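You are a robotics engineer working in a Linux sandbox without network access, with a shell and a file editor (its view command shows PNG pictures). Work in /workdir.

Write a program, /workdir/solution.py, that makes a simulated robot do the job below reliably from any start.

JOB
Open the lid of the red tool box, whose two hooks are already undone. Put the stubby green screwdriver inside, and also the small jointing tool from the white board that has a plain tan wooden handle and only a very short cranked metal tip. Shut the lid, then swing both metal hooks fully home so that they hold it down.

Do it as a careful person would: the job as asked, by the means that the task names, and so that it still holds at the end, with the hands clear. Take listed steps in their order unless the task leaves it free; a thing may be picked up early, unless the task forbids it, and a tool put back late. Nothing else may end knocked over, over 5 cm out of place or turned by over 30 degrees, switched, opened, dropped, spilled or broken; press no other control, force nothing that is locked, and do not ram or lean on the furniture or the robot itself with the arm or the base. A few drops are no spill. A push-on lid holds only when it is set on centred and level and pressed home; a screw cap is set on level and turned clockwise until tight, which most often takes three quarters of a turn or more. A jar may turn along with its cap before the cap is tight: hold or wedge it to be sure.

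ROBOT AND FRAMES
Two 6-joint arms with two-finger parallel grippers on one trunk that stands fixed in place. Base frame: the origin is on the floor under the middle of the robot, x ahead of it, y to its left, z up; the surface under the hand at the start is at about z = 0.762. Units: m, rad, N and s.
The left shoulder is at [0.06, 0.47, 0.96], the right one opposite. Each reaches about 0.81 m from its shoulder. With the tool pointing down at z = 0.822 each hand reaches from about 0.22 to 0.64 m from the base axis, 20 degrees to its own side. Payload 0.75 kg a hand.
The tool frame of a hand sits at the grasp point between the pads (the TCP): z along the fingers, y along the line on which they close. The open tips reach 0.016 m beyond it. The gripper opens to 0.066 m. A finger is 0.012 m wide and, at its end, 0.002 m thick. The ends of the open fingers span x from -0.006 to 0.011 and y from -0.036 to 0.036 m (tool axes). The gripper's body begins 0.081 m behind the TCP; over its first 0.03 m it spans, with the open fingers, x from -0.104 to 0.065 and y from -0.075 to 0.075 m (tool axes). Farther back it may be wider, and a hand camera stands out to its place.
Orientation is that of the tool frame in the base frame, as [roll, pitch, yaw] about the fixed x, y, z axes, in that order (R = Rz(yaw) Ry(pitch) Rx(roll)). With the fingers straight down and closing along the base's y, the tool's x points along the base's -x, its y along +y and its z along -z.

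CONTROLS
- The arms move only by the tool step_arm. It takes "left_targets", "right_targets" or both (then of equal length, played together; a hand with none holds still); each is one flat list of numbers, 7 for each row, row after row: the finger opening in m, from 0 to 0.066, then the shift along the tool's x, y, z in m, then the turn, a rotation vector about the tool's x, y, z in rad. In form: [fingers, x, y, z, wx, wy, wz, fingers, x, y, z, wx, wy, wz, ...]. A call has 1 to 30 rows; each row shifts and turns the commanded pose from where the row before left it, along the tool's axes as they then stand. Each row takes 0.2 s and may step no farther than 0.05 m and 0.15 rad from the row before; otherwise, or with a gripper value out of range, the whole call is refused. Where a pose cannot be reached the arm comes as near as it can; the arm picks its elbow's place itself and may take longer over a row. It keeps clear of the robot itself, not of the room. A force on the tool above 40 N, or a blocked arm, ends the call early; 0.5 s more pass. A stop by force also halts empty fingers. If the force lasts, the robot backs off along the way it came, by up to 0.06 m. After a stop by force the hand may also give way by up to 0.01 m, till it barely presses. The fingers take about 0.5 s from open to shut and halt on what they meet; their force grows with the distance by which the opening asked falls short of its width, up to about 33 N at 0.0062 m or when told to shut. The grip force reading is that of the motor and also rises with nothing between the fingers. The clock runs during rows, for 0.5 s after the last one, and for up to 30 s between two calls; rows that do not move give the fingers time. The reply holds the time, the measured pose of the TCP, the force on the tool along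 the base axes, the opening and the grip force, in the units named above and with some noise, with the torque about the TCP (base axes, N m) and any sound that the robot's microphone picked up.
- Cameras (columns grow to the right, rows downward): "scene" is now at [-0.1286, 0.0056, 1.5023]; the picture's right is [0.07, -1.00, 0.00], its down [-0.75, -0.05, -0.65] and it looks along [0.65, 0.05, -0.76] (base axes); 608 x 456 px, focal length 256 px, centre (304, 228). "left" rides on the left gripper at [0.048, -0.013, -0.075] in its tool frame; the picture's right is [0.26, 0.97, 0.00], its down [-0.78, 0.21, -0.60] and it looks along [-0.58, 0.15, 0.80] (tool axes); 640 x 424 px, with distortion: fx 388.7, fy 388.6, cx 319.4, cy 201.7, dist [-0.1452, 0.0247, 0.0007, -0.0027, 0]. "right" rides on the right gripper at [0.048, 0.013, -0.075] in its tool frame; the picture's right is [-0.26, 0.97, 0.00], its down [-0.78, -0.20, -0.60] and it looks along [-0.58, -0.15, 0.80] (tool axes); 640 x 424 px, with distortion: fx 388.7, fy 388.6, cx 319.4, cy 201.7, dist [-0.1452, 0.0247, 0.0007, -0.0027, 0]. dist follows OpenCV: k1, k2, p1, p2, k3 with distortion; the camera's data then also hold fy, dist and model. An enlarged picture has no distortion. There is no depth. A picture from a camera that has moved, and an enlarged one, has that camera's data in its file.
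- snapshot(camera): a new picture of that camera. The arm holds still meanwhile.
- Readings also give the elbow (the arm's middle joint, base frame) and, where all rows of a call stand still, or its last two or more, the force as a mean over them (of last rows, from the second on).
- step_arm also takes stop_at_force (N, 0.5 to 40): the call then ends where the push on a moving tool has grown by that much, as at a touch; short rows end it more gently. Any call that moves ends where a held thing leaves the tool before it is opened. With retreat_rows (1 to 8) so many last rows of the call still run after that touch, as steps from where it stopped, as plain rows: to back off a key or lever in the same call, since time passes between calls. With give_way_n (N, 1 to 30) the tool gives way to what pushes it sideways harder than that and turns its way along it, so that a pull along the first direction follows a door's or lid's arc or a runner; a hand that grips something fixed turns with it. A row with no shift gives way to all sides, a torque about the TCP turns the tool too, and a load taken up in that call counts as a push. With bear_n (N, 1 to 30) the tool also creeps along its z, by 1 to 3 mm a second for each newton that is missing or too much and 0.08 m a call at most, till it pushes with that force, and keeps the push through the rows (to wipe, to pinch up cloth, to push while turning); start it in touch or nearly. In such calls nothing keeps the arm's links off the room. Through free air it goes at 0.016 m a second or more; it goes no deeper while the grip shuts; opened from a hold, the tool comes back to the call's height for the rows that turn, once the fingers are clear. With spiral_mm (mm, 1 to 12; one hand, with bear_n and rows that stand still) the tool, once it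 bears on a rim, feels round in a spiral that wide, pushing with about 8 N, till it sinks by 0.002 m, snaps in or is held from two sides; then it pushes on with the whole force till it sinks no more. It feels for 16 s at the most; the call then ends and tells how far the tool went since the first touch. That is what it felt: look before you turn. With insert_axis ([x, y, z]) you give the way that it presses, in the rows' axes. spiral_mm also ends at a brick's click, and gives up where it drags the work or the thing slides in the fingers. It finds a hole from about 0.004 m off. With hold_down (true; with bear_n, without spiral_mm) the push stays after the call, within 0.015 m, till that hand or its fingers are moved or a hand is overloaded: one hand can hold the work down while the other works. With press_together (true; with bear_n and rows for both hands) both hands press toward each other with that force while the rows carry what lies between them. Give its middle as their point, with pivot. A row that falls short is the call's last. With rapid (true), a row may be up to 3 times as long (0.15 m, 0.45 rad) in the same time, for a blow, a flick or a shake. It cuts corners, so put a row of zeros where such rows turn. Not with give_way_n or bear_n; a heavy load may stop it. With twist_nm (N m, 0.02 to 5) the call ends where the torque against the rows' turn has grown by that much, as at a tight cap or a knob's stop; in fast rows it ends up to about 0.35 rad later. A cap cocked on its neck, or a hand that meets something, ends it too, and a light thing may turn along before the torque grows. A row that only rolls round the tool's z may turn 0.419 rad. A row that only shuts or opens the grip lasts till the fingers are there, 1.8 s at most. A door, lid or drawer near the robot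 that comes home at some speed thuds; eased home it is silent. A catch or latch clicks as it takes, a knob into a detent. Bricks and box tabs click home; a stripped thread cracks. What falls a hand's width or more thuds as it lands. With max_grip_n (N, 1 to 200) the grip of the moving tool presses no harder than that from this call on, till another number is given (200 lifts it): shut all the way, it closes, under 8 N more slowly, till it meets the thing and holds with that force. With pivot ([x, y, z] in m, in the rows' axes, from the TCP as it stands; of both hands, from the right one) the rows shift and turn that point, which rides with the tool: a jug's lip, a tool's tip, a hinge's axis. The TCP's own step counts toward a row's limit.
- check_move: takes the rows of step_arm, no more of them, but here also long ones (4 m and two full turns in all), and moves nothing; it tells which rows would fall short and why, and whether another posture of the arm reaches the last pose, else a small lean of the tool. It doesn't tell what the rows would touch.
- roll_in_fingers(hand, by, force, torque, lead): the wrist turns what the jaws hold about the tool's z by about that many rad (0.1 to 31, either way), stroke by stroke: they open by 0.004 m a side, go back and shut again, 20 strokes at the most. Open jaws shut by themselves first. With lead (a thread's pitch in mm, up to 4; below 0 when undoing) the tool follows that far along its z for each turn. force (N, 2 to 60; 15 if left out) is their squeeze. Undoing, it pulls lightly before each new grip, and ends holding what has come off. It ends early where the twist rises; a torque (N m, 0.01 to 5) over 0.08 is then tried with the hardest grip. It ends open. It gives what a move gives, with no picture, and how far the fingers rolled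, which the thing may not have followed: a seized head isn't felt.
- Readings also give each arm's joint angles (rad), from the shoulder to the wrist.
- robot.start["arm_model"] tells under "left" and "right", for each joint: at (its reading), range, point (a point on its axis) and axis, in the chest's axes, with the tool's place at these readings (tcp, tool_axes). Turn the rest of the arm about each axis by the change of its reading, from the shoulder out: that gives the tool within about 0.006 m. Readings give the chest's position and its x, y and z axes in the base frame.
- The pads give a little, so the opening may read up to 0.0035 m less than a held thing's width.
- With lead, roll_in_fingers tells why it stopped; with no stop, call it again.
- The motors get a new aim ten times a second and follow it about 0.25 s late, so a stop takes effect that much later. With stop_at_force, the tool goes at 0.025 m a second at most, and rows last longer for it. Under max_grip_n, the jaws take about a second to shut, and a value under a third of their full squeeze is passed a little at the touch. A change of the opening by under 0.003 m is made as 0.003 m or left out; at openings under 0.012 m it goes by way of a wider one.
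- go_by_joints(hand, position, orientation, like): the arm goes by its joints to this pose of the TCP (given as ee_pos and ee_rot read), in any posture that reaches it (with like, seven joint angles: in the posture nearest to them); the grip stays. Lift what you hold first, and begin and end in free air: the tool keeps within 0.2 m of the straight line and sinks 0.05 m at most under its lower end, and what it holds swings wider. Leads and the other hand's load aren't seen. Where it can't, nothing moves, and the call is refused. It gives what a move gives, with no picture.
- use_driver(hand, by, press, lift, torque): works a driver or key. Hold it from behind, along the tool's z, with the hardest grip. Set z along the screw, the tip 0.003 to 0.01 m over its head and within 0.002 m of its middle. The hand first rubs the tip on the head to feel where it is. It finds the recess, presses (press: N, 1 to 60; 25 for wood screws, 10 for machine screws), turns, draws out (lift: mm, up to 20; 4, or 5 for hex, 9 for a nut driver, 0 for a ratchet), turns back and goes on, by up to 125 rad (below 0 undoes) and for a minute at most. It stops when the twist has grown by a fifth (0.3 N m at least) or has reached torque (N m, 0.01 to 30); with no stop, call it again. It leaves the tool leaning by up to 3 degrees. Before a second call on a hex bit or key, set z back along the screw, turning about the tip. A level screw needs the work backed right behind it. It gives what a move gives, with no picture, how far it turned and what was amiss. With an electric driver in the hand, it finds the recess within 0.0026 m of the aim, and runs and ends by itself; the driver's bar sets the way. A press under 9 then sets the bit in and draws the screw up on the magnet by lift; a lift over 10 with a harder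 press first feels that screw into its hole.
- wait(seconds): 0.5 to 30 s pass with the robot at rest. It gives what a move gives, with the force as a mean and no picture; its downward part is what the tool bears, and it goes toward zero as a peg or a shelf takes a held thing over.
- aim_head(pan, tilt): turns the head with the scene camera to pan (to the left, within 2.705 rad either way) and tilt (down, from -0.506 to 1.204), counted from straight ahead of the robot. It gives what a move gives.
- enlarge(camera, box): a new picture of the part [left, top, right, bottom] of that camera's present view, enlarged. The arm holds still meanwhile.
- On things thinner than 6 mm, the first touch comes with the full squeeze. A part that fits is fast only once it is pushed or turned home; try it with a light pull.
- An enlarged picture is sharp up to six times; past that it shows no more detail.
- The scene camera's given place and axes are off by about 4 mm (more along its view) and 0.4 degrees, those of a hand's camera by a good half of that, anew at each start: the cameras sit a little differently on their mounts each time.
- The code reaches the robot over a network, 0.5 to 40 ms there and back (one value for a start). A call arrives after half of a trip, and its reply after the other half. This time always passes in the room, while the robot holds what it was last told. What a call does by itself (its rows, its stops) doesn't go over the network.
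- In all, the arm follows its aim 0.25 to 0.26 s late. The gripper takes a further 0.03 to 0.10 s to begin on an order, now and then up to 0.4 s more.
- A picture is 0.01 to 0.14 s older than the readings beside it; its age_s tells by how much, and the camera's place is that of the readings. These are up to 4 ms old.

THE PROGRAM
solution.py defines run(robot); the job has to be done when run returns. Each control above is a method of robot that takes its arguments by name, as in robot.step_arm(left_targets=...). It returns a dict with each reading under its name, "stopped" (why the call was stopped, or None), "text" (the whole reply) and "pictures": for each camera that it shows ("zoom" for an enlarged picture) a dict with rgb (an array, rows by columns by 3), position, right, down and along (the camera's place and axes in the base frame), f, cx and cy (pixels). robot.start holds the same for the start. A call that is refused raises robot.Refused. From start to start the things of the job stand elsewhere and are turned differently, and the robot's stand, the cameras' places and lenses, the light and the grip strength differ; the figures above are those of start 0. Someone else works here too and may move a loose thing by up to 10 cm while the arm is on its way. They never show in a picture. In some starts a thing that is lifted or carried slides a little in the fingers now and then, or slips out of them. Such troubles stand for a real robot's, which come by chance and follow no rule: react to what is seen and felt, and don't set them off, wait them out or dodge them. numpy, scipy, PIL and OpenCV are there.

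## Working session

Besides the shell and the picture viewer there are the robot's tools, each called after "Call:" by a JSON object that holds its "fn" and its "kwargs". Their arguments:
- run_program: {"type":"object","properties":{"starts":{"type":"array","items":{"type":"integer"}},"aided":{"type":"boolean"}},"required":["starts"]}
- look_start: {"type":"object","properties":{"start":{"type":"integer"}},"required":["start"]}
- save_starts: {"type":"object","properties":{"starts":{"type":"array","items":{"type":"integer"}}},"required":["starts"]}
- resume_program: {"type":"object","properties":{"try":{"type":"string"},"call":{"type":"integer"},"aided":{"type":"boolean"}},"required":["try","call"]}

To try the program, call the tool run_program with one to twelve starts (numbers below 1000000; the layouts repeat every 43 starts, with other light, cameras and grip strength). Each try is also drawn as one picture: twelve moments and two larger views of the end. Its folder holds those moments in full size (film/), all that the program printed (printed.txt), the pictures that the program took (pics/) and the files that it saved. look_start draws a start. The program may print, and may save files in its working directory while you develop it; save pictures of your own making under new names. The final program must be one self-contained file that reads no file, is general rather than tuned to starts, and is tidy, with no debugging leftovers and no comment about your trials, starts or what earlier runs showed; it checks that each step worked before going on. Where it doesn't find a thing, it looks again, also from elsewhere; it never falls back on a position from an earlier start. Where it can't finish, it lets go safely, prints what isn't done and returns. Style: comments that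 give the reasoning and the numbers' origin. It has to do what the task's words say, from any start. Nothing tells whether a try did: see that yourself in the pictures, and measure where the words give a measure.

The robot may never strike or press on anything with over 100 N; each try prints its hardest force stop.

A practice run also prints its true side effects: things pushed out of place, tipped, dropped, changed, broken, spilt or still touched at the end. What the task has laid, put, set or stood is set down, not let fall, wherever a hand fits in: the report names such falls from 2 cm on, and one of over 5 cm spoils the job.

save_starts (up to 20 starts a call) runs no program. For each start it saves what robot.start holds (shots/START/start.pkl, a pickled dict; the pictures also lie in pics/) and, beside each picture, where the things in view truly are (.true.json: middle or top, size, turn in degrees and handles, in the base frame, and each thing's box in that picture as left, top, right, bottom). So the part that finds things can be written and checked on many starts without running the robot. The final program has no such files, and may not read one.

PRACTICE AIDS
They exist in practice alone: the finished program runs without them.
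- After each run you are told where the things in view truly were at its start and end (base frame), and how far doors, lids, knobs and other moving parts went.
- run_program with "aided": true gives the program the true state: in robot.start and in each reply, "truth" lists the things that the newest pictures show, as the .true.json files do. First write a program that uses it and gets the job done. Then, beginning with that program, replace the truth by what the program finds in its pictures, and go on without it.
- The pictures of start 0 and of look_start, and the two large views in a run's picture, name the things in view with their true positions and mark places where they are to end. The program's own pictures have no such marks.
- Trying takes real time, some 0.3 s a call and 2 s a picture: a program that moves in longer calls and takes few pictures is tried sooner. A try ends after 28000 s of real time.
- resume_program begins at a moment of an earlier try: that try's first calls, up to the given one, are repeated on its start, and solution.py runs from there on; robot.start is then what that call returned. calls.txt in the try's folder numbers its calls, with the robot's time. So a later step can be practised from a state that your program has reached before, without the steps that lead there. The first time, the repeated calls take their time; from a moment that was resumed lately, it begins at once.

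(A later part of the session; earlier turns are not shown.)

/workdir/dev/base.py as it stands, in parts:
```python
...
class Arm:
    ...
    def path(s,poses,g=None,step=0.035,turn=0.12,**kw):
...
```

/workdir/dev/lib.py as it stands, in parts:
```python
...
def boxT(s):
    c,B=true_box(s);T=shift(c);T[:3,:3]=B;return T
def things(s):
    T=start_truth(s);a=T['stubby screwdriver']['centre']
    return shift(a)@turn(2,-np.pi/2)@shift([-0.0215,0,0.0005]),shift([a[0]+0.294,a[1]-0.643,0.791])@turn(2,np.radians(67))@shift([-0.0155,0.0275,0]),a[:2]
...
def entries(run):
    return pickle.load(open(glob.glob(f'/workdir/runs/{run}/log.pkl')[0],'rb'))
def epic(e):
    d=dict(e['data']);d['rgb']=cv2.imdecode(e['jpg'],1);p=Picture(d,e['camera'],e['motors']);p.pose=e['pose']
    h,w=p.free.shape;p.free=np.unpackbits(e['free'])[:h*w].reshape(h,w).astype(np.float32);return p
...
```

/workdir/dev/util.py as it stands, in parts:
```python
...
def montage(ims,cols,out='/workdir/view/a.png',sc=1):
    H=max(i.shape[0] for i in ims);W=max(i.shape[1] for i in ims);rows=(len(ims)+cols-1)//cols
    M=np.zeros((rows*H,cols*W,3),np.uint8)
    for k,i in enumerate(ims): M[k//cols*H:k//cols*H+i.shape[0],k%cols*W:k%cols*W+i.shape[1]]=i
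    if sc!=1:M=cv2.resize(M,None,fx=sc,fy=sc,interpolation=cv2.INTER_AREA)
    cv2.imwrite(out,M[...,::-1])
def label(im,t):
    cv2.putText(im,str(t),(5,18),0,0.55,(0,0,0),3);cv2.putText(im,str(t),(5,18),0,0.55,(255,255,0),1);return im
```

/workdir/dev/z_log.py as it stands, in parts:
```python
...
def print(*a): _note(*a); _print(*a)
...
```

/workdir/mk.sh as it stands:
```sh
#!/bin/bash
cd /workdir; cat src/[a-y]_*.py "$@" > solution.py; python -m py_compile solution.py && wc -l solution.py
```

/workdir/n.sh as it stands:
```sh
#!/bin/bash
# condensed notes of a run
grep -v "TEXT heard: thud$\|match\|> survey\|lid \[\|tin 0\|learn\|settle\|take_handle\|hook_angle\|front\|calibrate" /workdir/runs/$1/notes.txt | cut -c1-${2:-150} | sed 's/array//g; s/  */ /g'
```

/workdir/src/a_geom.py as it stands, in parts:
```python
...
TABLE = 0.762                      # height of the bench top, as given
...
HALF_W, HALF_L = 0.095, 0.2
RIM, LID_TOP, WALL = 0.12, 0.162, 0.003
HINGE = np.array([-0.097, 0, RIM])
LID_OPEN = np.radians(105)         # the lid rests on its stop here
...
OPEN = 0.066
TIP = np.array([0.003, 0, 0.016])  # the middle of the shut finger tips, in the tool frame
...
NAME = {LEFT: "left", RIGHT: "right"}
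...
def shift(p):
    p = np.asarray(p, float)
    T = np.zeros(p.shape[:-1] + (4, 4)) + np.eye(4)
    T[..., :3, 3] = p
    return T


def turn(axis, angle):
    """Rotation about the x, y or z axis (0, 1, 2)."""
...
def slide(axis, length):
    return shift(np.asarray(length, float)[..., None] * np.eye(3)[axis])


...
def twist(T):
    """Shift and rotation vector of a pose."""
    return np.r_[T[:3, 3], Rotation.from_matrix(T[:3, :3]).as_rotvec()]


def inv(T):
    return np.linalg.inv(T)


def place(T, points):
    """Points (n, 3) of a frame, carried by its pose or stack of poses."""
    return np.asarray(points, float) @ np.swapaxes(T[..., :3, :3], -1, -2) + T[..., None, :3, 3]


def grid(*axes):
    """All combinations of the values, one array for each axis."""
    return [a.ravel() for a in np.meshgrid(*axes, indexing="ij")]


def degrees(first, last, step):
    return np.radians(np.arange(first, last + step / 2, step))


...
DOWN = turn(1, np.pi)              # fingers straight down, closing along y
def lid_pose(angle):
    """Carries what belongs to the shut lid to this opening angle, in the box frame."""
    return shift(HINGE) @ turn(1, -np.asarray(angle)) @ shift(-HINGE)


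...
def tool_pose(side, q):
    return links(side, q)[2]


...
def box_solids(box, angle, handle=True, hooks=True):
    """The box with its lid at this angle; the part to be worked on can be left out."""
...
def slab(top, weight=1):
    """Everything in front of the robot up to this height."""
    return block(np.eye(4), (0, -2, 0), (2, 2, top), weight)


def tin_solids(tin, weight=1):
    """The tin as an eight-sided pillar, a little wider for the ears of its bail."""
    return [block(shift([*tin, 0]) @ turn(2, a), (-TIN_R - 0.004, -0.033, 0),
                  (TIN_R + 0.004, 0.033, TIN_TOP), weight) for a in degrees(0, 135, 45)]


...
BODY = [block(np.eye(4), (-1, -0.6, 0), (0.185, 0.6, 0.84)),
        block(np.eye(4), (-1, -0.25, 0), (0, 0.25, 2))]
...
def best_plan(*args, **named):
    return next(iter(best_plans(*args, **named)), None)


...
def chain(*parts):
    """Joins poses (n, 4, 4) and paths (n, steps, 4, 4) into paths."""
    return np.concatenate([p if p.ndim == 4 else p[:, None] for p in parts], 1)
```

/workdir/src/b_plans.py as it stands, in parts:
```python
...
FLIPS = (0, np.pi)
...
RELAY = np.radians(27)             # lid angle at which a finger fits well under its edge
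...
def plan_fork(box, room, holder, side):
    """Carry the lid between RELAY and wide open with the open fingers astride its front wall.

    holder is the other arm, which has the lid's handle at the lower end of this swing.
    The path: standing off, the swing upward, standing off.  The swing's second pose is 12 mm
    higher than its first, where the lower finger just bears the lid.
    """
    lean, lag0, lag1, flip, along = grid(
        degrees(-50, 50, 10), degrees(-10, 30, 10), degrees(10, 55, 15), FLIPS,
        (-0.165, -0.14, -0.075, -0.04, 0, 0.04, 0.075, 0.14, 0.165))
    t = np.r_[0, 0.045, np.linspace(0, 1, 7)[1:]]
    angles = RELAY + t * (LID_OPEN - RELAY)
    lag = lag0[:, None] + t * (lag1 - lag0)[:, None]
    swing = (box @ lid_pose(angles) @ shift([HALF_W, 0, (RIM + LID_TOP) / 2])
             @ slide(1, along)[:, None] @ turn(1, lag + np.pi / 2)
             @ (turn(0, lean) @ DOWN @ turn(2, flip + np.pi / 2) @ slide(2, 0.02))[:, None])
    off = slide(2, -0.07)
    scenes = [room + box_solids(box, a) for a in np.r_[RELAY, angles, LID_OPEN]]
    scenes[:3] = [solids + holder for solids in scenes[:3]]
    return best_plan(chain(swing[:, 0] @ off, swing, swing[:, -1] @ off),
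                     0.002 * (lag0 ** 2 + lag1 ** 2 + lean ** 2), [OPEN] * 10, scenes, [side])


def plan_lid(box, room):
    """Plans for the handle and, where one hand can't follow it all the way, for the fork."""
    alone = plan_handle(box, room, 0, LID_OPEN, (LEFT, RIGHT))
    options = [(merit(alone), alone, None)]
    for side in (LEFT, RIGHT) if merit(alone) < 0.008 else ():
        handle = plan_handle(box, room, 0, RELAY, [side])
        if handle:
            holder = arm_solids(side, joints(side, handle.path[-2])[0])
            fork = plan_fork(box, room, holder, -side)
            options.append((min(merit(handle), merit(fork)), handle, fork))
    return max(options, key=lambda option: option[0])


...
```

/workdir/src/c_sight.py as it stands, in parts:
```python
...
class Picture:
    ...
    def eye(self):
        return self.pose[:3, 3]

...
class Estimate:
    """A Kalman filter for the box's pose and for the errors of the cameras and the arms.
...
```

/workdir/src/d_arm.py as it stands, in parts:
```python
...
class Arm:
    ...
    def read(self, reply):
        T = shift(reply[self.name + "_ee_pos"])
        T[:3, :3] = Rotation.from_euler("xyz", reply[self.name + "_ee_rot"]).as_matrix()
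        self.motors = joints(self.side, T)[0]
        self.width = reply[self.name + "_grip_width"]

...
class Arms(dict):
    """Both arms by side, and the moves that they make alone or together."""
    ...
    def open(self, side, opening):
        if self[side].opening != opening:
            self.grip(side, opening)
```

Call:
{"fn": "run_program", "kwargs": {"starts": [56,87,88,89,90,91], "aided": true}}

```text
start 56: the program ran to its end; ended at 467 s after 220 calls; force stops 0; side effects: none; picture: runs/016_start56/film.png
truly, at the start (base frame, m): tool box lid middle [0.443, -0.073, 0.915], turned to -0.0 degrees (shut 0.0, open 105.0); stubby screwdriver middle [0.38, 0.31, 0.939], turned -90.0 degrees; tool box middle [0.443, -0.073, 0.822], turned 85.0 degrees; short jointer middle [0.674, -0.333, 0.792], turned 67.0 degrees; lid middle [0.38, 0.31, 0.921], turned -90.0 degrees; emulsion tin middle [0.38, 0.31, 0.84], turned -90.0 degrees
truly, at the end (base frame, m): tool box lid middle [0.427, -0.074, 0.915], turned to -0.0 degrees (shut 0.0, open 105.0); tool box middle [0.426, -0.074, 0.822], turned 92.0 degrees; right tool box hook middle [0.526, 0.049, 0.889], turned to 0.0 degrees (shut 0.0, open 80.0); left tool box hook middle [0.536, -0.189, 0.889], turned to 0.0 degrees (shut 0.0, open 80.0); lid middle [0.38, 0.31, 0.921], turned -90.0 degrees; emulsion tin middle [0.38, 0.31, 0.84], turned -90.0 degrees
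truly, parts that move: tool box lid turns from 0 (shut) to 105 (open) degrees: -0 at the start, -0 to 105 on the way, -0 at the end; left tool box hook turns from 0 (shut) to 80 (open) degrees: 51.8 at the start, -0 to 53.2 on the way, 0 at the end; right tool box hook turns from 0 (shut) to 80 (open) degrees: 51.7 at the start, -0 to 52.4 on the way, 0 at the end
Both tools are in the box; the lid is shut and both hooks are home.

start 87: the program ran to its end; ended at 310 s after 157 calls; force stops 0; side effects: none; picture: runs/016_start87/film.png
truly, at the start (base frame, m): tool box lid middle [0.354, -0.129, 0.915], turned to -0.0 degrees (shut 0.0, open 105.0); stubby screwdriver middle [0.38, 0.21, 0.939], turned -90.0 degrees; tool box middle [0.354, -0.129, 0.822], turned 90.0 degrees; short jointer middle [0.674, -0.433, 0.792], turned 67.0 degrees; lid middle [0.38, 0.21, 0.921], turned -90.0 degrees; emulsion tin middle [0.38, 0.21, 0.84], turned -90.0 degrees
truly, at the end (base frame, m): tool box lid middle [0.355, -0.128, 0.915], turned to -0.0 degrees (shut 0.0, open 105.0); tool box middle [0.355, -0.128, 0.822], turned 90.0 degrees; right tool box hook middle [0.459, -0.009, 0.889], turned to 0.0 degrees (shut 0.0, open 80.0); left tool box hook middle [0.459, -0.247, 0.889], turned to 0.0 degrees (shut 0.0, open 80.0); lid middle [0.38, 0.21, 0.921], turned -90.0 degrees
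truly, parts that move: tool box lid turns from 0 (shut) to 105 (open) degrees: -0 at the start, -0 to 105 on the way, -0 at the end; right tool box hook turns from 0 (shut) to 80 (open) degrees: 50.3 at the start, -0 to 51.6 on the way, 0 at the end; left tool box hook turns from 0 (shut) to 80 (open) degrees: 50.5 at the start, -0 to 51.6 on the way, 0 at the end; safety drawer slides from 0 (shut) to 330 (open) mm: 0 at the start, 0 to 0 on the way, 0 at the end; fixings drawer slides from 0 (shut) to 330 (open) mm: 0 at the start, 0 to 0 on the way, 0 at the end
Both tools are in the box; the lid is shut and both hooks are home.

start 88: the program ran to its end; ended at 485 s after 213 calls; force stops 0; side effects: none; picture: runs/016_start88/film.png
truly, at the start (base frame, m): tool box lid middle [0.448, 0.042, 0.916], turned to -0.0 degrees (shut 0.0, open 105.0); stubby screwdriver middle [0.38, 0.41, 0.939], turned -90.0 degrees; tool box middle [0.449, 0.042, 0.822], turned -89.0 degrees; short jointer middle [0.674, -0.233, 0.792], turned 67.0 degrees; right tool box hook middle [0.347, -0.103, 0.869], turned to 50.2 degrees (shut 0.0, open 80.0); left tool box hook middle [0.341, 0.183, 0.869], turned to 50.9 degrees (shut 0.0, open 80.0); lid middle [0.38, 0.41, 0.921], turned -90.0 degrees; emulsion tin middle [0.38, 0.41, 0.84], turned -90.0 degrees
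truly, at the end (base frame, m): tool box lid middle [0.603, 0.041, 0.969], turned to 105.0 degrees (shut 0.0, open 105.0); stubby screwdriver middle [0.401, 0.098, 0.783], turned -148.0 degrees; tool box middle [0.45, 0.036, 0.822], turned -88.0 degrees; short jointer middle [0.494, 0.03, 0.778], turned 99.0 degrees; right tool box hook middle [0.349, -0.11, 0.868], turned to 52.0 degrees (shut 0.0, open 80.0); left tool box hook middle [0.341, 0.177, 0.868], turned to 52.3 degrees (shut 0.0, open 80.0); lid middle [0.38, 0.41, 0.921], turned -90.0 degrees; emulsion tin middle [0.38, 0.41, 0.84], turned -90.0 degrees
truly, parts that move: tool box lid turns from 0 (shut) to 105 (open) degrees: -0 at the start, -0 to 105 on the way, 105 at the end; right tool box hook turns from 0 (shut) to 80 (open) degrees: 50.2 at the start, 50.2 to 52 on the way, 52 at the end; left tool box hook turns from 0 (shut) to 80 (open) degrees: 50.9 at the start, 50.9 to 52.3 on the way, 52.3 at the end
Trying again, as the box is not where it was.
Trying again, as the fingers missed the lid's handle.
Trying again, as the fingers missed the lid's handle.
Trying again, as the fingers missed the lid's handle.
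Trying again, as the fingers missed the lid's handle.
Not done: shut the lid, swing the hooks home

start 89: the program ran to its end; ended at 374 s after 188 calls; force stops 0; side effects: none; picture: runs/016_start89/film.png
truly, at the start (base frame, m): tool box lid middle [0.38, -0.142, 0.915], turned to -0.0 degrees (shut 0.0, open 105.0); stubby screwdriver middle [0.38, 0.26, 0.939], turned -90.0 degrees; tool box middle [0.38, -0.142, 0.822], turned -84.0 degrees; short jointer middle [0.674, -0.383, 0.792], turned 67.0 degrees; right tool box hook middle [0.29, -0.294, 0.869], turned to 50.3 degrees (shut 0.0, open 80.0); left tool box hook middle [0.262, -0.01, 0.869], turned to 50.3 degrees (shut 0.0, open 80.0); lid middle [0.38, 0.26, 0.921], turned -90.0 degrees; emulsion tin middle [0.38, 0.26, 0.84], turned -90.0 degrees
truly, at the end (base frame, m): tool box lid middle [0.388, -0.136, 0.915], turned to -0.0 degrees (shut 0.0, open 105.0); tool box middle [0.388, -0.136, 0.822], turned -84.0 degrees; right tool box hook middle [0.296, -0.265, 0.889], turned to 0.0 degrees (shut 0.0, open 80.0); left tool box hook middle [0.273, -0.028, 0.889], turned to 0.0 degrees (shut 0.0, open 80.0); lid middle [0.38, 0.26, 0.921], turned -90.0 degrees
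truly, parts that move: tool box lid turns from 0 (shut) to 105 (open) degrees: -0 at the start, -0 to 105 on the way, -0 at the end; right tool box hook turns from 0 (shut) to 80 (open) degrees: 50.3 at the start, -0 to 51.8 on the way, 0 at the end; left tool box hook turns from 0 (shut) to 80 (open) degrees: 50.3 at the start, -0 to 51.7 on the way, 0 at the end; safety drawer slides from 0 (shut) to 330 (open) mm: 0 at the start, 0 to 0 on the way, 0 at the end; fixings drawer slides from 0 (shut) to 330 (open) mm: 0 at the start, 0 to 0 on the way, 0 at the end
Trying again, as stopped in row 5 (left hand): the held thing left the tool; the commanded pose is now the measured one.
Both tools are in the box; the lid is shut and both hooks are home.

start 90: the program ran to its end; ended at 623 s after 242 calls; force stops 6, the hardest at 40 N; side effects: none; picture: runs/016_start90/film.png
truly, at the start (base frame, m): tool box lid middle [0.388, -0.139, 0.915], turned to -0.0 degrees (shut 0.0, open 105.0); stubby screwdriver middle [0.38, 0.21, 0.939], turned -90.0 degrees; tool box middle [0.388, -0.139, 0.822], turned 69.0 degrees; short jointer middle [0.674, -0.433, 0.792], turned 67.0 degrees; lid middle [0.38, 0.21, 0.921], turned -90.0 degrees; emulsion tin middle [0.38, 0.21, 0.84], turned -90.0 degrees
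truly, at the end (base frame, m): tool box lid middle [0.349, -0.125, 0.915], turned to -0.0 degrees (shut 0.0, open 105.0); stubby screwdriver middle [0.373, -0.065, 0.782], turned -80.0 degrees; tool box middle [0.349, -0.125, 0.822], turned 94.0 degrees; short jointer middle [0.348, -0.118, 0.778], turned 159.0 degrees; left tool box hook middle [0.462, -0.236, 0.889], turned to 0.1 degrees (shut 0.0, open 80.0); lid middle [0.38, 0.21, 0.921], turned -90.0 degrees
truly, parts that move: tool box lid turns from 0 (shut) to 105 (open) degrees: -0 at the start, -0 to 105 on the way, -0 at the end; right tool box hook turns from 0 (shut) to 80 (open) degrees: 50.8 at the start, 50.8 to 53 on the way, 53 at the end; left tool box hook turns from 0 (shut) to 80 (open) degrees: 51.9 at the start, -0 to 52.6 on the way, 0.1 at the end; safety drawer slides from 0 (shut) to 330 (open) mm: 0 at the start, 0 to 0 on the way, 0 at the end; fixings drawer slides from 0 (shut) to 330 (open) mm: 0 at the start, 0 to 0 on the way, 0 at the end
Trying again, as stopped in row 3 (left hand): the force on the tool passed its limit at 40 N (the readings are from after the stop); the commanded pose is now the measured one.
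Trying again, as stopped in row 4 (left hand): the force on the tool passed its limit at 40 N (the readings are from after the stop); the commanded pose is now the measured one.
Trying again, as stopped in row 4 (left hand): the force on the tool passed its limit at 40 N (the readings are from after the stop); the commanded pose is now the measured one.
Trying again, as stopped in row 3 (left hand): the force on the tool passed its limit at 40 N (the readings are from after the stop); the commanded pose is now the measured one.
Trying again, as stopped in row 4 (left hand): the force on the tool passed its limit at 40 N (the readings are from after the stop); the commanded pose is now the measured one.
Trying again, as stopped in row 4 (left hand): the force on the tool passed its limit at 40 N (the readings are from after the stop); the commanded pose is now the measured one.
Not done: swing the hooks home

start 91: the program ran to its end; ended at 333 s after 161 calls; force stops 0; side effects: none; picture: runs/016_start91/film.png
truly, at the start (base frame, m): tool box lid middle [0.358, -0.041, 0.915], turned to -0.0 degrees (shut 0.0, open 105.0); stubby screwdriver middle [0.38, 0.31, 0.939], turned -90.0 degrees; tool box middle [0.358, -0.041, 0.822], turned -107.0 degrees; short jointer middle [0.674, -0.333, 0.792], turned 67.0 degrees; right tool box hook middle [0.217, -0.147, 0.869], turned to 50.3 degrees (shut 0.0, open 80.0); left tool box hook middle [0.299, 0.126, 0.869], turned to 50.3 degrees (shut 0.0, open 80.0); lid middle [0.38, 0.31, 0.921], turned -90.0 degrees; emulsion tin middle [0.38, 0.31, 0.84], turned -90.0 degrees
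truly, at the end (base frame, m): tool box lid middle [0.362, -0.037, 0.915], turned to -0.0 degrees (shut 0.0, open 105.0); tool box middle [0.362, -0.037, 0.822], turned -107.0 degrees; right tool box hook middle [0.228, -0.121, 0.889], turned to 0.0 degrees (shut 0.0, open 80.0); left tool box hook middle [0.296, 0.107, 0.889], turned to 0.0 degrees (shut 0.0, open 80.0); lid middle [0.38, 0.31, 0.921], turned -90.0 degrees; emulsion tin middle [0.38, 0.31, 0.84], turned -90.0 degrees
truly, parts that move: tool box lid turns from 0 (shut) to 105 (open) degrees: -0 at the start, -0 to 105 on the way, -0 at the end; right tool box hook turns from 0 (shut) to 80 (open) degrees: 50.3 at the start, -0 to 52.7 on the way, 0 at the end; left tool box hook turns from 0 (shut) to 80 (open) degrees: 50.3 at the start, -0 to 52.6 on the way, 0 at the end; safety drawer slides from 0 (shut) to 330 (open) mm: 0 at the start, 0 to 0 on the way, 0 at the end
Both tools are in the box; the lid is shut and both hooks are home.
```

```bash
cd /workdir; awk '/> shut_lid/{f=1} f' runs/016_start88/notes.txt | cut -c1-150 | head -48; echo; awk '/> shut_lid/{f=1} f' runs/016_start90/notes.txt | grep -v "match\|> survey\|lid \[\|tin 0" | cut -c1-150 | head -70
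```

```text
[108] > shut_lid
[110]   learn -1 True [  0.78 252.     1.33] box [0.447 0.035] 181.5 (array([-3.3, -1.5]), 'lid', 105.0)
[115]   settle -1 1.2
[115] > take_handle 1
[118]   learn 1 False [ 0.39 46.    0.61] box [0.447 0.035] 181.5 (array([-3.3, -1.5]), 'lid', 105.0)
[119]   learn 0 False [  0.39 445.     1.06] box [0.447 0.035] 181.5 (array([-3.3, -1.5]), 'lid', 105.0)
[119] Trying again, as the box is not where it was.
[123] > survey
[126] lid [1.11 1.3 ]
[126]   learn 0 True [  0.71 612.     0.51] box [0.447 0.034] 181.5 (array([-3.3, -1.7]), 'lid', 105.0)
[127] tin 0.7807807 [0.37  0.405] 0.22199999999999986
[127] > shut_lid
[129]   learn -1 True [  0.79 260.     0.54] box [0.447 0.034] 181.5 (array([-3. , -1.8]), 'lid', 105.0)
[134]   settle -1 0.5
[134] > take_handle 1
[136]   learn 1 True [ 0.64 44.    2.13] box [0.446 0.034] 181.4 (array([-4.2, -1.8]), 'lid', 105.0)
[138]   settle 1 1.7
[139] Trying again, as the fingers missed the lid's handle.
[145] > survey
[148] lid [1.1 1.3]
[148]   learn 0 True [  0.71 599.     0.54] box [0.447 0.034] 181.5 (array([-3.3, -1.8]), 'lid', 105.0)
[149] tin 0.78313553 [0.377 0.411] 0.22199999999999986
[149] > shut_lid
[151]   learn -1 True [  0.81 258.     0.46] box [0.447 0.034] 181.4 (array([-3.2, -1.8]), 'lid', 105.0)
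[156]   settle -1 1.0
[156] > take_handle 1
[158]   learn 1 True [ 0.49 41.    1.81] box [0.445 0.034] 181.4 (array([-5.2, -1.8]), 'lid', 105.0)
[160]   settle 1 0.8
[161] Trying again, as the fingers missed the lid's handle.
[167] > survey
[170] lid [1.1  1.29]
[170]   learn 0 True [  0.71 605.     0.67] box [0.447 0.034] 181.5 (array([-3.3, -1.7]), 'lid', 105.0)
[171] tin 0.7856847 [0.369 0.405] 0.22199999999999986
[171] > shut_lid
[173]   learn -1 True [  0.83 258.     0.4 ] box [0.447 0.034] 181.5 (array([-3.2, -1.8]), 'lid', 105.0)
[178]   settle -1 1.8
[178] > take_handle 1
[180]   learn 1 True [ 0.41 44.    1.62] box [0.445 0.034] 181.4 (array([-4.8, -2.1]), 'lid', 105.0)
[182]   settle 1 1.4
[183] Trying again, as the fingers missed the lid's handle.
[189] > survey
[192] lid [1.1 1.3]
[192]   learn 0 True [  0.73 604.     0.6 ] box [0.447 0.034] 181.5 (array([-3.4, -1.8]), 'lid', 105.0)
[193] tin 0.782735 [0.372 0.406] 0.22199999999999986
[193] > shut_lid
[195]   learn -1 True [  0.82 263.     0.38] box [0.447 0.034] 181.4 (array([-3.3, -1.7]), 'lid', 105.0)
[200]   settle -1 1.3
[200] > take_handle 1

[127] > shut_lid
[129]   learn -1 False [  0.28 136.     2.49] box [ 0.353 -0.128] 5.3 (array([ 3.5, -0.1]), 'lid', 105.0)
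[130]   learn 0 True [  0.65 521.     0.48] box [ 0.353 -0.128] 5.3 (array([ 3.5, -0.1]), 'lid', 105.0)
[134]   settle -1 2.8
[134] > take_handle 1
[137]   learn 1 True [ 0.53 59.    3.12] box [ 0.354 -0.129] 5.2 (array([ 4.1, -0.9]), 'lid', 24.0)
[139]   settle 1 2.0
[143]   truth stubby screwdriver [0.377, -0.064, 0.782] -> [0.369, -0.067, 0.782] -80.0
[143]   truth tool box [0.353, -0.125, 0.822] -> [0.345, -0.127, 0.822] 95.0
[143]   truth short jointer [0.353, -0.117, 0.778] -> [0.345, -0.119, 0.778] 160.0
[147]   learn 0 True [  0.91 359.     0.91] box [ 0.351 -0.128] 4.8 (array([ 5.6, -0.6]), 'lid', -0.0)
[148] > shut_hook -1
[151]   learn 1 True [  0.6  205.     3.42] box [ 0.352 -0.129] 5.1 (array([ 6.9, -1.6]), 'lid', -0.0)
[153]   settle 1 1.4
[155] hook pressed [0.522 0.761 1.105]
[156] > hook_angle -1
[159]   learn 1 True [  0.88 267.     1.7 ] box [ 0.35  -0.128] 5.4 (array([ 5.3, -1.6]), 'lid', -0.0)
[159] hook -1 0.5 0.26 3
[161]   learn 0 True [  0.91 359.     0.38] box [ 0.352 -0.127] 5.2 (array([ 6.7, -1.3]), 'lid', -0.0)
[162] > slide_box
[167]   learn 0 True [  0.9 369.    0.2] box [ 0.352 -0.127] 5.2 (array([ 6.8, -1.3]), 'lid', -0.0)
[168] slide [array([-0. ,  1.1,  2.1]), array([-0.3, -3.3,  2.2])]
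[169] STOPPED stopped in row 3 (left hand): the force on the tool passed its limit at 40 N (the readings are from after the stop); the commanded pose 
[169] Trying again, as stopped in row 3 (left hand): the force on the tool passed its limit at 40 N (the readings are from after the stop); the comman
[174]   learn 0 True [  0.91 359.     0.4 ] box [ 0.353 -0.128] 4.9 (array([ 5.9, -1.7]), 'lid', -0.0)
[175] > slide_box
[180]   learn 0 True [  0.89 374.     0.2 ] box [ 0.353 -0.128] 4.9 (array([ 6. , -1.8]), 'lid', -0.0)
[181] slide [array([ 0.4,  2.6, -0.2]), array([-0.6,  0.3,  3.1])]
[182] STOPPED stopped in row 4 (left hand): the force on the tool passed its limit at 40 N (the readings are from after the stop); the commanded pose 
[182] Trying again, as stopped in row 4 (left hand): the force on the tool passed its limit at 40 N (the readings are from after the stop); the comman
[187]   learn 0 True [  0.87 359.     0.3 ] box [ 0.354 -0.127] 4.7 (array([ 6.6, -1.4]), 'lid', -0.0)
[188] > slide_box
[194]   learn 0 True [  0.89 367.     0.21] box [ 0.354 -0.127] 4.6 (array([ 6.7, -1.4]), 'lid', -0.0)
[195] slide [array([-0.5, -0.3,  1.2]), array([-0.1, -1.8, -1. ])]
[196] STOPPED stopped in row 4 (left hand): the force on the tool passed its limit at 40 N (the readings are from after the stop); the commanded pose 
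[196] Trying again, as stopped in row 4 (left hand): the force on the tool passed its limit at 40 N (the readings are from after the stop); the comman
[202]   learn 0 True [  0.89 359.     0.13] box [ 0.354 -0.127] 4.6 (array([ 6.7, -1.2]), 'lid', -0.0)
[203] > slide_box
[208]   learn 0 True [  0.9  372.     0.22] box [ 0.354 -0.127] 4.6 (array([ 6.8, -1.2]), 'lid', -0.0)
[209] slide [array([-1.3,  2.5, -1. ]), array([ 0.4, -1.1,  0.9])]
[210] STOPPED stopped in row 3 (left hand): the force on the tool passed its limit at 40 N (the readings are from after the stop); the commanded pose 
[210] Trying again, as stopped in row 3 (left hand): the force on the tool passed its limit at 40 N (the readings are from after the stop); the comman
[215]   learn 0 True [  0.89 359.     0.27] box [ 0.354 -0.127] 4.4 (array([ 6.4, -1.9]), 'lid', -0.0)
[216] > slide_box
[222]   learn 0 True [  0.89 368.     0.14] box [ 0.354 -0.127] 4.4 (array([ 6.4, -1.9]), 'lid', -0.0)
[223] slide [array([ 0.4, -0.2, -0.4]), array([ 1.8, -0.7, -0.3])]
[224] STOPPED stopped in row 4 (left hand): the force on the tool passed its limit at 40 N (the readings are from after the stop); the commanded pose 
[224] Trying again, as stopped in row 4 (left hand): the force on the tool passed its limit at 40 N (the readings are from after the stop); the comman
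[230]   learn 0 True [  0.88 359.     0.22] box [ 0.355 -0.127] 4.2 (array([ 6.9, -1.6]), 'lid', -0.0)
[231] > slide_box
[236]   learn 0 True [  0.87 369.     0.17] box [ 0.355 -0.127] 4.2 (array([ 7. , -1.7]), 'lid', -0.0)
[237] slide [array([ 1. , -0. , -0.1]), array([ 0.8, -2.4,  0.2])]
[238] STOPPED stopped in row 4 (left hand): the force on the tool passed its limit at 40 N (the readings are from after the stop); the commanded pose 
[238] Trying again, as stopped in row 4 (left hand): the force on the tool passed its limit at 40 N (the readings are from after the stop); the comman
[242] Not done: swing the hooks home
[242] cpu 169
```

```bash
cd /workdir; ./n.sh 016_start56 130 | grep -v "spot\|> p"; ./n.sh 016_start89 130 | sed -n 1,40p
```

```text
[17] > find screwdriver
[20] confirm 0.72 [0.379 0.328 0.94 4.755 0. ] 0.945 74.0
[23] > find jointer
[27] confirm 0.64 [ 0.648 -0.342 0.793 1.095 0. ] 0.7929 63.0
[30] > slide_box
[36] slide [([-1.8, -0.1, 2.1]), ([ 0. , -3.4, -2.6])]
[37] force 34
[37] slide [([ 5.4, 10.1, -2.6]), ([ 5.2, -11. , -2.7])]
[38] truth tool box [0.443, -0.073, 0.822] -> [0.437, -0.068, 0.822] 87.0
[38] slide [([ 1.3, 12.6, 0.9]), ([ 7.5, -8.5, -1.1])]
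[39] slide [([-2.6, 12.9, -1.1]), ([ 1.6, -8.4, -0.2])]
[40] slide [([-0.3, 0.3, -1.7]), ([ 0.8, 0.9, -0.5])]
[41] slide [([ 0.7, -1. , -3.6]), ([ 0.1, 0.6, -3.5])]
[41] goal [ 0.42 -0.071] 0.0
[45] > slide_box
[51] slide [([0.7, 1.7, 0.5]), ([1.9, 2. , 0.3])]
[52] slide [([ 7. , 9.5, -2.7]), ([ 6.7, -12.3, -3.1])]
[53] slide [([-3.1, 15.9, 0.4]), ([ 6.6, -5.6, -1.9])]
[54] slide [([-0.2, 12.1, 1.5]), ([-1.7, -9.8, -1.6])]
[55] slide [([ 2. , -0.7, -1.2]), ([-1.6, 0.7, -2.9])]
[56] slide [([ 0.4, -0.4, -1.3]), ([-1.5, 1.4, -4.8])]
[56] goal [ 0.42 -0.071] 0.0
[60] > slide_box
[67] slide [([0.1, 1. , 0.8]), ([ 1.7, -3.2, 0.2])]
[68] slide [([ 6.5, 10.6, -2.8]), ([ 8.1, -11.5, -3.8])]
[69] slide [([-1.7, 16.4, 0.1]), ([ 7.9, -6.1, -2.3])]
[70] truth tool box [0.43, -0.066, 0.822] -> [0.426, -0.072, 0.822] 90.0
[70] slide [([-0.8, 11.2, 0.7]), ([ -3.1, -11.1, -2. ])]
[71] slide [([-0.7, -1.2, -1.4]), ([-1.4, 0.7, -3.5])]
[72] slide [([ 0. , -0.1, -2.3]), ([ 0.2, 0. , -4.8])]
[72] goal [ 0.42 -0.071] 0.0
[77] > slide_box
[84] slide [([-1.5, 1.3, 0.8]), ([1.2, 0.2, 2.1])]
[85] slide [([ 5.4, 10.4, -3.2]), ([ 5.7, -12. , -2.3])]
[86] slide [([ 0.6, 13.7, 1.2]), ([ 5.4, -8.7, -4.3])]
[87] slide [([-2.2, 13.3, 0.9]), ([ 1.9, -9.2, -3.1])]
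[88] slide [([-0.3, -0.8, -0.9]), ([-0.6, -1.4, -2.1])]
[89] slide [([ 0.3, -1.4, -2.4]), ([ 0.4, 0.1, -5.7])]
[89] goal [ 0.42 -0.071] 0.0
[94] > open_lid
[101] truth tool box [0.425, -0.071, 0.822] -> [0.416, -0.067, 0.822] 91.0
[101] force 31
[106] force 31
[108] force 33
[118] > stow screwdriver
[129] lower [ 0.5 -0.5 2. ]
[131] grip screwdriver 0.0328
[132] truth stubby screwdriver [0.381, 0.31, 0.94] -> [0.381, 0.31, 1.009] -91.0
[133] truth stubby screwdriver [0.381, 0.31, 1.009] -> [0.414, 0.02, 0.948] -89.0
[136] truth stubby screwdriver [0.416, 0.019, 0.944] -> [0.419, -0.006, 0.797] -89.0
[136] lower [ 0.7 -1.1 2. ]
[139] truth stubby screwdriver [0.419, -0.006, 0.794] -> [0.421, -0.015, 0.783] -88.0
[143] inside 0.51 [0.422 0.006 0.782 4.835 0. ]
[146] > stow jointer
[155] lower [1.2 0.2 1.1]
[156] grip jointer 0.0235
[157] truth short jointer [0.674, -0.333, 0.792] -> [0.673, -0.333, 0.858] 68.0
[158] truth short jointer [0.673, -0.333, 0.858] -> [0.396, -0.09, 0.938] 140.0
[160] truth short jointer [0.396, -0.09, 0.938] -> [0.395, -0.084, 0.935] 141.0
[161] truth short jointer [0.395, -0.084, 0.935] -> [0.397, -0.085, 0.783] 140.0
[161] lower [-0.1 1.3 -0.2]
[163] truth short jointer [0.397, -0.085, 0.783] -> [0.401, -0.08, 0.778] 142.0
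[167] inside 0.59 [ 0.406 -0.111 0.778 2.398 0. ]
[170] > shut_lid
[185] force 32
[192] > shut_hook -1
[196] force 31
[199] hook pressed [ 2.85 2.775 -1.095]
[203] hook -1 0.46 0.29 1
[206] > shut_hook 1
[213] hook pressed [ 6.402 -3.024 6.307]
[217] hook 1 0.48 0.33 0
[220] Both tools are in the box; the lid is shut and both hooks are home.
[220] cpu 45
[17] > find screwdriver
[20] confirm 0.73 [0.379 0.281 0.94 4.694 0. ] 0.9421 72.0
[23] > find jointer
[27] confirm 0.52 [ 0.655 -0.387 0.793 1.085 0. ] 0.7881 65.0
[30] > open_lid
[55] > stow screwdriver
[55] > pick screwdriver
[58] spot 0.89 [ 0.376 0.28 0.94 -1.592 0. ] [ 0.5 -2.9 0. ]
[60] spot 0.79 [ 0.381 0.285 0.94 -1.59 0. ] [-4.9 4.7 -0.3]
[62] spot 0.66 [ 0.382 0.286 0.94 -1.582 0. ] [-0.5 0.8 -0. ]
[65] lower [-1. 0.8 0.2]
[66] grip screwdriver 0.0344
[67] truth stubby screwdriver [0.379, 0.26, 0.94] -> [0.4, 0.268, 0.939] -81.0
[67] STOPPED stopped in row 5 (left hand): the held thing left the tool; the commanded pose is now the measured one
[67] Trying again, as stopped in row 5 (left hand): the held thing left the tool; the commanded pose is now the measured one.
[72] > find screwdriver
[76] confirm 0.69 [0.399 0.291 0.94 4.874 0. ] 0.9354 69.0
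[79] > stow screwdriver
[79] > pick screwdriver
[81] spot 0.88 [ 0.398 0.291 0.94 -1.443 0. ] [-1. -1.2 -0.1]
[83] spot 0.82 [ 0.398 0.294 0.94 -1.448 0. ] [-2.6 0.7 -0.2]
[85] spot 0.66 [ 0.398 0.294 0.94 -1.447 0. ] [-0.1 -0.2 -0. ]
[88] lower [-0.7 1.1 0.4]
[89] grip screwdriver 0.0347
[90] truth stubby screwdriver [0.399, 0.268, 0.939] -> [0.399, 0.269, 1.008] -81.0
[90] > put
[91] truth stubby screwdriver [0.399, 0.269, 1.008] -> [0.376, -0.082, 0.95] -83.0
[93] truth stubby screwdriver [0.376, -0.082, 0.95] -> [0.378, -0.082, 0.943] -83.0
[94] truth stubby screwdriver [0.378, -0.082, 0.943] -> [0.377, -0.08, 0.791] -83.0
[94] lower [-0.8 1.9 -1.4]
[97] truth stubby screwdriver [0.378, -0.084, 0.793] -> [0.379, -0.094, 0.782] -82.0
[101] inside 0.86 [ 0.38 -0.072 0.782 4.838 0. ]
[105] > stow jointer
[105] > pick jointer
[107] spot 0.49 [ 0.656 -0.389 0.793 1.097 0. ] [-0.2 -2.1 0.4]
[109] spot 0.51 [ 0.655 -0.384 0.793 1.13 0. ] [ 3.6 3.5 -0.7]
[111] spot 0.48 [ 0.656 -0.384 0.793 1.13 0. ] [ 0.1 -1.3 0.2]
[114] lower [ 0.3 -2.4 1.6]
[116] grip jointer 0.0237
[117] truth short jointer [0.676, -0.382, 0.792] -> [0.675, -0.379, 0.853] 67.0
```

```bash
cd /workdir; ls runs/016_start88/pics | sed -n 1,400p | awk -F_ '$1>=108 && $1<=120' | tr '\n' ' '; cd dev; cat > v5.py <<'E'
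from lib import *
E=entries('016_start88')
ims=[]
for e in E:
    if e['call'] in (110,118,119,136): ims.append(label(epic(e).rgb.copy(),str(e['call'])))
montage(ims,2)
box=[e for e in E if e['call']==110][0]['box'];tin=E[-1]['tin']
m,h,f=plan_lid(box,BODY+tin_solids(tin)+[slab(TABLE)])
print(m,h.side,f.side,f.merit)
P=inv(box)@f.path
t = np.r_[0,0, 0.045, np.linspace(0, 1, 7)[1:],1]
for T,a in zip(P,RELAY + t * (LID_OPEN - RELAY)):
    L=inv(lid_pose(a))@T;print(np.degrees(a).round(),L[:3,3],L[:3,2],L[:3,1],place(L,[TIP+Y*0.033,TIP-Y*0.033]).round(3).tolist())
E
OMP_NUM_THREADS=1 python v5.py
```

```text
119_right.json 119_right.png 0.012355976957405347 1 -1 0.014792432509467967
27.0 [ 0.144 -0.174  0.141] [-0.985  0.174 -0.   ] [-0. -0.  1.] [[0.128, -0.174, 0.174], [0.128, -0.174, 0.108]]
27.0 [ 0.075 -0.162  0.141] [-0.985  0.174 -0.   ] [-0. -0.  1.] [[0.059, -0.162, 0.174], [0.059, -0.162, 0.108]]
31.0 [ 0.075 -0.162  0.142] [-0.984  0.174  0.043] [ 0.043 -0.     0.999] [[0.06, -0.162, 0.176], [0.058, -0.162, 0.11]]
40.0 [ 0.076 -0.162  0.144] [-0.972  0.174  0.157] [ 0.159 -0.     0.987] [[0.065, -0.162, 0.179], [0.054, -0.162, 0.114]]
53.0 [ 0.076 -0.162  0.147] [-0.935  0.174  0.31 ] [ 0.315 -0.     0.949] [[0.071, -0.162, 0.184], [0.05, -0.162, 0.121]]
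66.0 [ 0.078 -0.162  0.15 ] [-0.874  0.174  0.455] [ 0.462 -0.     0.887] [[0.078, -0.162, 0.187], [0.048, -0.162, 0.128]]
79.0 [ 0.079 -0.162  0.153] [-0.79   0.174  0.588] [ 0.597 -0.     0.802] [[0.086, -0.162, 0.189], [0.046, -0.162, 0.136]]
92.0 [ 0.081 -0.162  0.155] [-0.686  0.174  0.706] [ 0.717 -0.     0.697] [[0.094, -0.162, 0.19], [0.046, -0.162, 0.144]]
105.0 [ 0.084 -0.162  0.157] [-0.565  0.174  0.807] [ 0.819 -0.     0.574] [[0.101, -0.162, 0.189], [0.047, -0.162, 0.152]]
105.0 [ 0.123 -0.174  0.101] [-0.565  0.174  0.807] [ 0.819 -0.     0.574] [[0.141, -0.174, 0.133], [0.087, -0.174, 0.095]]
```

View /workdir/view/a.png

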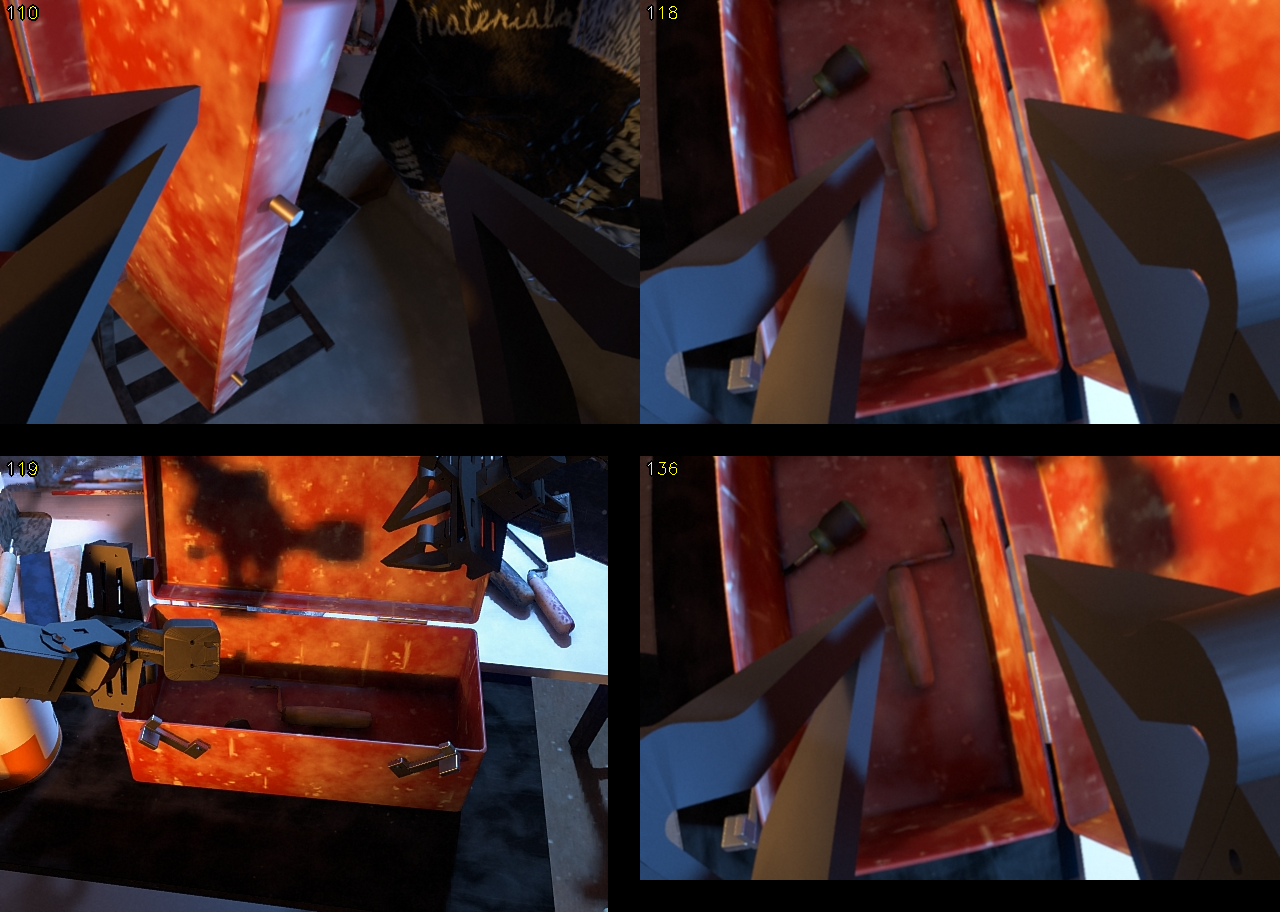

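```bash
cd /workdir/dev; cat > t2.py <<'E'
from lib import *
out=[]
for s in range(43):
    box=boxT(s);sd,jt,tin=things(s)
    m,h,f=plan_lid(box,BODY+tin_solids(tin)+[slab(TABLE)])
    o=''
    if f:
        L=inv(box@lid_pose(LID_OPEN))@f.path[-2];t=place(L,[TIP+Y*0.033,TIP-Y*0.033])-HINGE
        o='%.0f'%((0.1965-np.hypot(t[:,0],t[:,2]).max())*1000)
    out.append('%d:%.0f/%s'%(s,m*1000,o))
print(' '.join(out))
E
time OMP_NUM_THREADS=1 python t2.py; cd ..; python - <<'E'
p='src/b_plans.py';s=open(p).read()
a=s[s.index("    lean, lag0, lag1, flip, along = grid(\n"):s.index("def plan_lid(")]
b='''    lean, lag0, lag1, flip, along, deeper = grid(
        degrees(-50, 50, 10), degrees(-10, 30, 10), degrees(10, 50, 10), FLIPS,
        (-0.165, -0.14, -0.075, -0.04, 0, 0.04, 0.075, 0.14, 0.165), (0, 0.012, 0.024))
    t = np.r_[0, 0.045, np.linspace(0, 1, 7)[1:]]
    angles = RELAY + t * (LID_OPEN - RELAY)
    lag = lag0[:, None] + t * (lag1 - lag0)[:, None]
    astride = (shift([HALF_W, 0, (RIM + LID_TOP) / 2]) @ slide(0, -np.outer(deeper, t))
               @ slide(1, along)[:, None] @ turn(1, lag + np.pi / 2)
               @ (turn(0, lean) @ DOWN @ turn(2, flip + np.pi / 2) @ slide(2, 0.02))[:, None])
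    # Past upright the lid rests on the outer finger, which has to reach 15 mm over its edge.
    tips = place(astride[:, -1], [TIP + Y * OPEN / 2, TIP - Y * OPEN / 2]) - HINGE
    overlap = (np.hypot(HALF_W - HINGE[0], LID_TOP - RIM)
               - np.hypot(tips[..., 0], tips[..., 2]).max(1))
    cost = 0.002 * (lag0 ** 2 + lag1 ** 2 + lean ** 2) + 2 * np.maximum(0.015 - overlap, 0)
    swing, off = box @ lid_pose(angles) @ astride, slide(2, -0.07)
    scenes = [room + box_solids(box, a) for a in np.r_[RELAY, angles, LID_OPEN]]
    scenes[:3] = [solids + holder for solids in scenes[:3]]
    return best_plan(chain(swing[:, 0] @ off, swing, swing[:, -1] @ off), cost, [OPEN] * 10,
                     scenes, [side])


'''
open(p,'w').write(s.replace(a,b))
E
cd dev; time OMP_NUM_THREADS=1 python t2.py
```

```text
0:8/ 1:16/10 2:11/-14 3:10/-2 4:15/14 5:9/ 6:18/ 7:10/-2 8:14/-2 9:14/10 10:10/ 11:12/21 12:11/ 13:8/ 14:21/10 15:8/ 16:16/-15 17:11/10 18:15/-14 19:8/11 20:9/ 21:10/ 22:11/ 23:17/18 24:15/18 25:9/ 26:12/-14 27:15/6 28:13/10 29:20/14 30:21/9 31:16/-14 32:16/-2 33:9/ 34:9/ 35:8/ 36:21/21 37:16/-14 38:19/-2 39:14/ 40:20/10 41:15/10 42:18/10
0:8/ 1:15/14 2:6/20 3:10/18 4:15/18 5:9/ 6:18/ 7:10/18 8:14/18 9:14/14 10:10/ 11:12/21 12:11/ 13:8/ 14:19/14 15:8/ 16:13/26 17:11/26 18:6/20 19:8/14 20:9/ 21:10/ 22:11/ 23:17/18 24:15/18 25:9/ 26:8/21 27:14/22 28:13/18 29:19/14 30:20/14 31:13/16 32:11/21 33:9/ 34:9/ 35:8/ 36:21/21 37:15/21 38:16/18 39:14/ 40:19/14 41:15/24 42:18/14
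real	0m10.300s
user	0m9.669s
sys	0m0.616s

real	0m14.977s
user	0m14.222s
sys	0m0.740s
```

```bash
cd /workdir; cat > dev/z_exp.py <<'E'


import pickle
np.set_printoptions(precision=3, suppress=True, linewidth=160)
note = lambda *a: None
def run(robot):
    est = Estimate(); arms = Arms(robot, est)
    def tell(w, r):
        b = [t for t in r.get('truth', []) if t['name'] == 'tool box']
        print(w, *[np.array(r[h + k]) for h in ('left', 'right') for k in ('_ee_pos', '_force')], b and (b[0]['centre'][:2], b[0]['yaw']), r.get('stopped'), r['clock'])
    tell('start', robot.start)
    def rows(move, n):
        out = {}
        for s, a in arms.items():
            T = tool_pose(s, a.motors)
            out[NAME[s] + '_targets'] = [float(v) for _ in range(n) for v in [0, *twist(inv(T) @ move @ T) / n]]
        return out
    def go(w, move, n, **k):
        r = robot.step_arm(**rows(move, n), **k)
        for a in arms.values(): a.read(r)
        tell(w, r); return r
    r = go('press', np.eye(4), 10, bear_n=10, press_together=True); print(r['text'][:700])
    go('press', np.eye(4), 5, bear_n=10, press_together=True)
    go('x+', shift([0.03, 0, 0]), 10, bear_n=10, press_together=True)
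    go('x-', shift([-0.03, 0, 0]), 10, bear_n=10, press_together=True)
    go('x+', shift([0.03, 0, 0]), 10, bear_n=15, press_together=True)
    go('x-', shift([-0.03, 0, 0]), 10, bear_n=15, press_together=True)
    go('y-', shift([0, -0.03, 0]), 10, bear_n=10, press_together=True)
    go('none', np.eye(4), 5)
E
./mk.sh dev/z_exp.py
```

```text
1966 solution.py
```

Call:
{"fn": "resume_program", "kwargs": {"try": "016_start90", "call": 168, "aided": true}}

```text
start 90: the program crashed; ended at 387 s after 0 calls; force stops 0; side effects: none; picture: runs/017_start90/film.png
truly, at the start (base frame, m): tool box lid middle [0.388, -0.139, 0.915], turned to -0.0 degrees (shut 0.0, open 105.0); stubby screwdriver middle [0.38, 0.21, 0.939], turned -90.0 degrees; tool box middle [0.388, -0.139, 0.822], turned 69.0 degrees; short jointer middle [0.674, -0.433, 0.792], turned 67.0 degrees; lid middle [0.38, 0.21, 0.921], turned -90.0 degrees; emulsion tin middle [0.38, 0.21, 0.84], turned -90.0 degrees
truly, at the end (base frame, m): tool box lid middle [0.346, -0.126, 0.915], turned to -0.0 degrees (shut 0.0, open 105.0); stubby screwdriver middle [0.368, -0.065, 0.782], turned -79.0 degrees; tool box middle [0.345, -0.126, 0.822], turned 95.0 degrees; lid middle [0.38, 0.21, 0.921], turned -90.0 degrees; emulsion tin middle [0.38, 0.21, 0.84], turned -90.0 degrees; tan rag middle [0.563, -0.214, 0.765], its own corners [[0.588, -0.122, 0.769], [0.509, -0.244, 0.763], [0.59, -0.302, 0.767], [0.51, -0.182, 0.763]], 62% lying open; filling spatula middle [0.646, 0.217, 0.788], turned 113.0 degrees; flat jointer middle [0.772, -0.294, 0.793], turned 6.0 degrees
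truly, parts that move: tool box lid turns from 0 (shut) to 105 (open) degrees: -0 at the start, -0 to 105 on the way, -0 at the end
Traceback (most recent call last):
  File "solution.py", line 1944, in run
    est = Estimate(); arms = Arms(robot, est)
                             ~~~~^^^^^^^^^^^^
  File "solution.py", line 1041, in __init__
    super().__init__({side: Arm(side, estimate, robot.start) for side in NAME})
                            ~~~^^^^^^^^^^^^^^^^^^^^^^^^^^^^^
  File "solution.py", line 994, in __init__
    self.mount = inv(self.pose) @ Picture(start["pictures"][self.name], side, None).given
                                          ~~~~~~~~~~~~~~~~~^^^^^^^^^^^
KeyError: 'left'
```

```bash
cd /workdir; python - <<'E'
p='dev/z_exp.py';s=open(p).read()
s=s.replace("    est = Estimate(); arms","    robot.start['pictures'] = {n: robot.snapshot(camera=n)['pictures'][n] for n in ('left', 'right')}\n    est = Estimate(); arms")
open(p,'w').write(s)
E
./mk.sh dev/z_exp.py
```

```text
1967 solution.py
```

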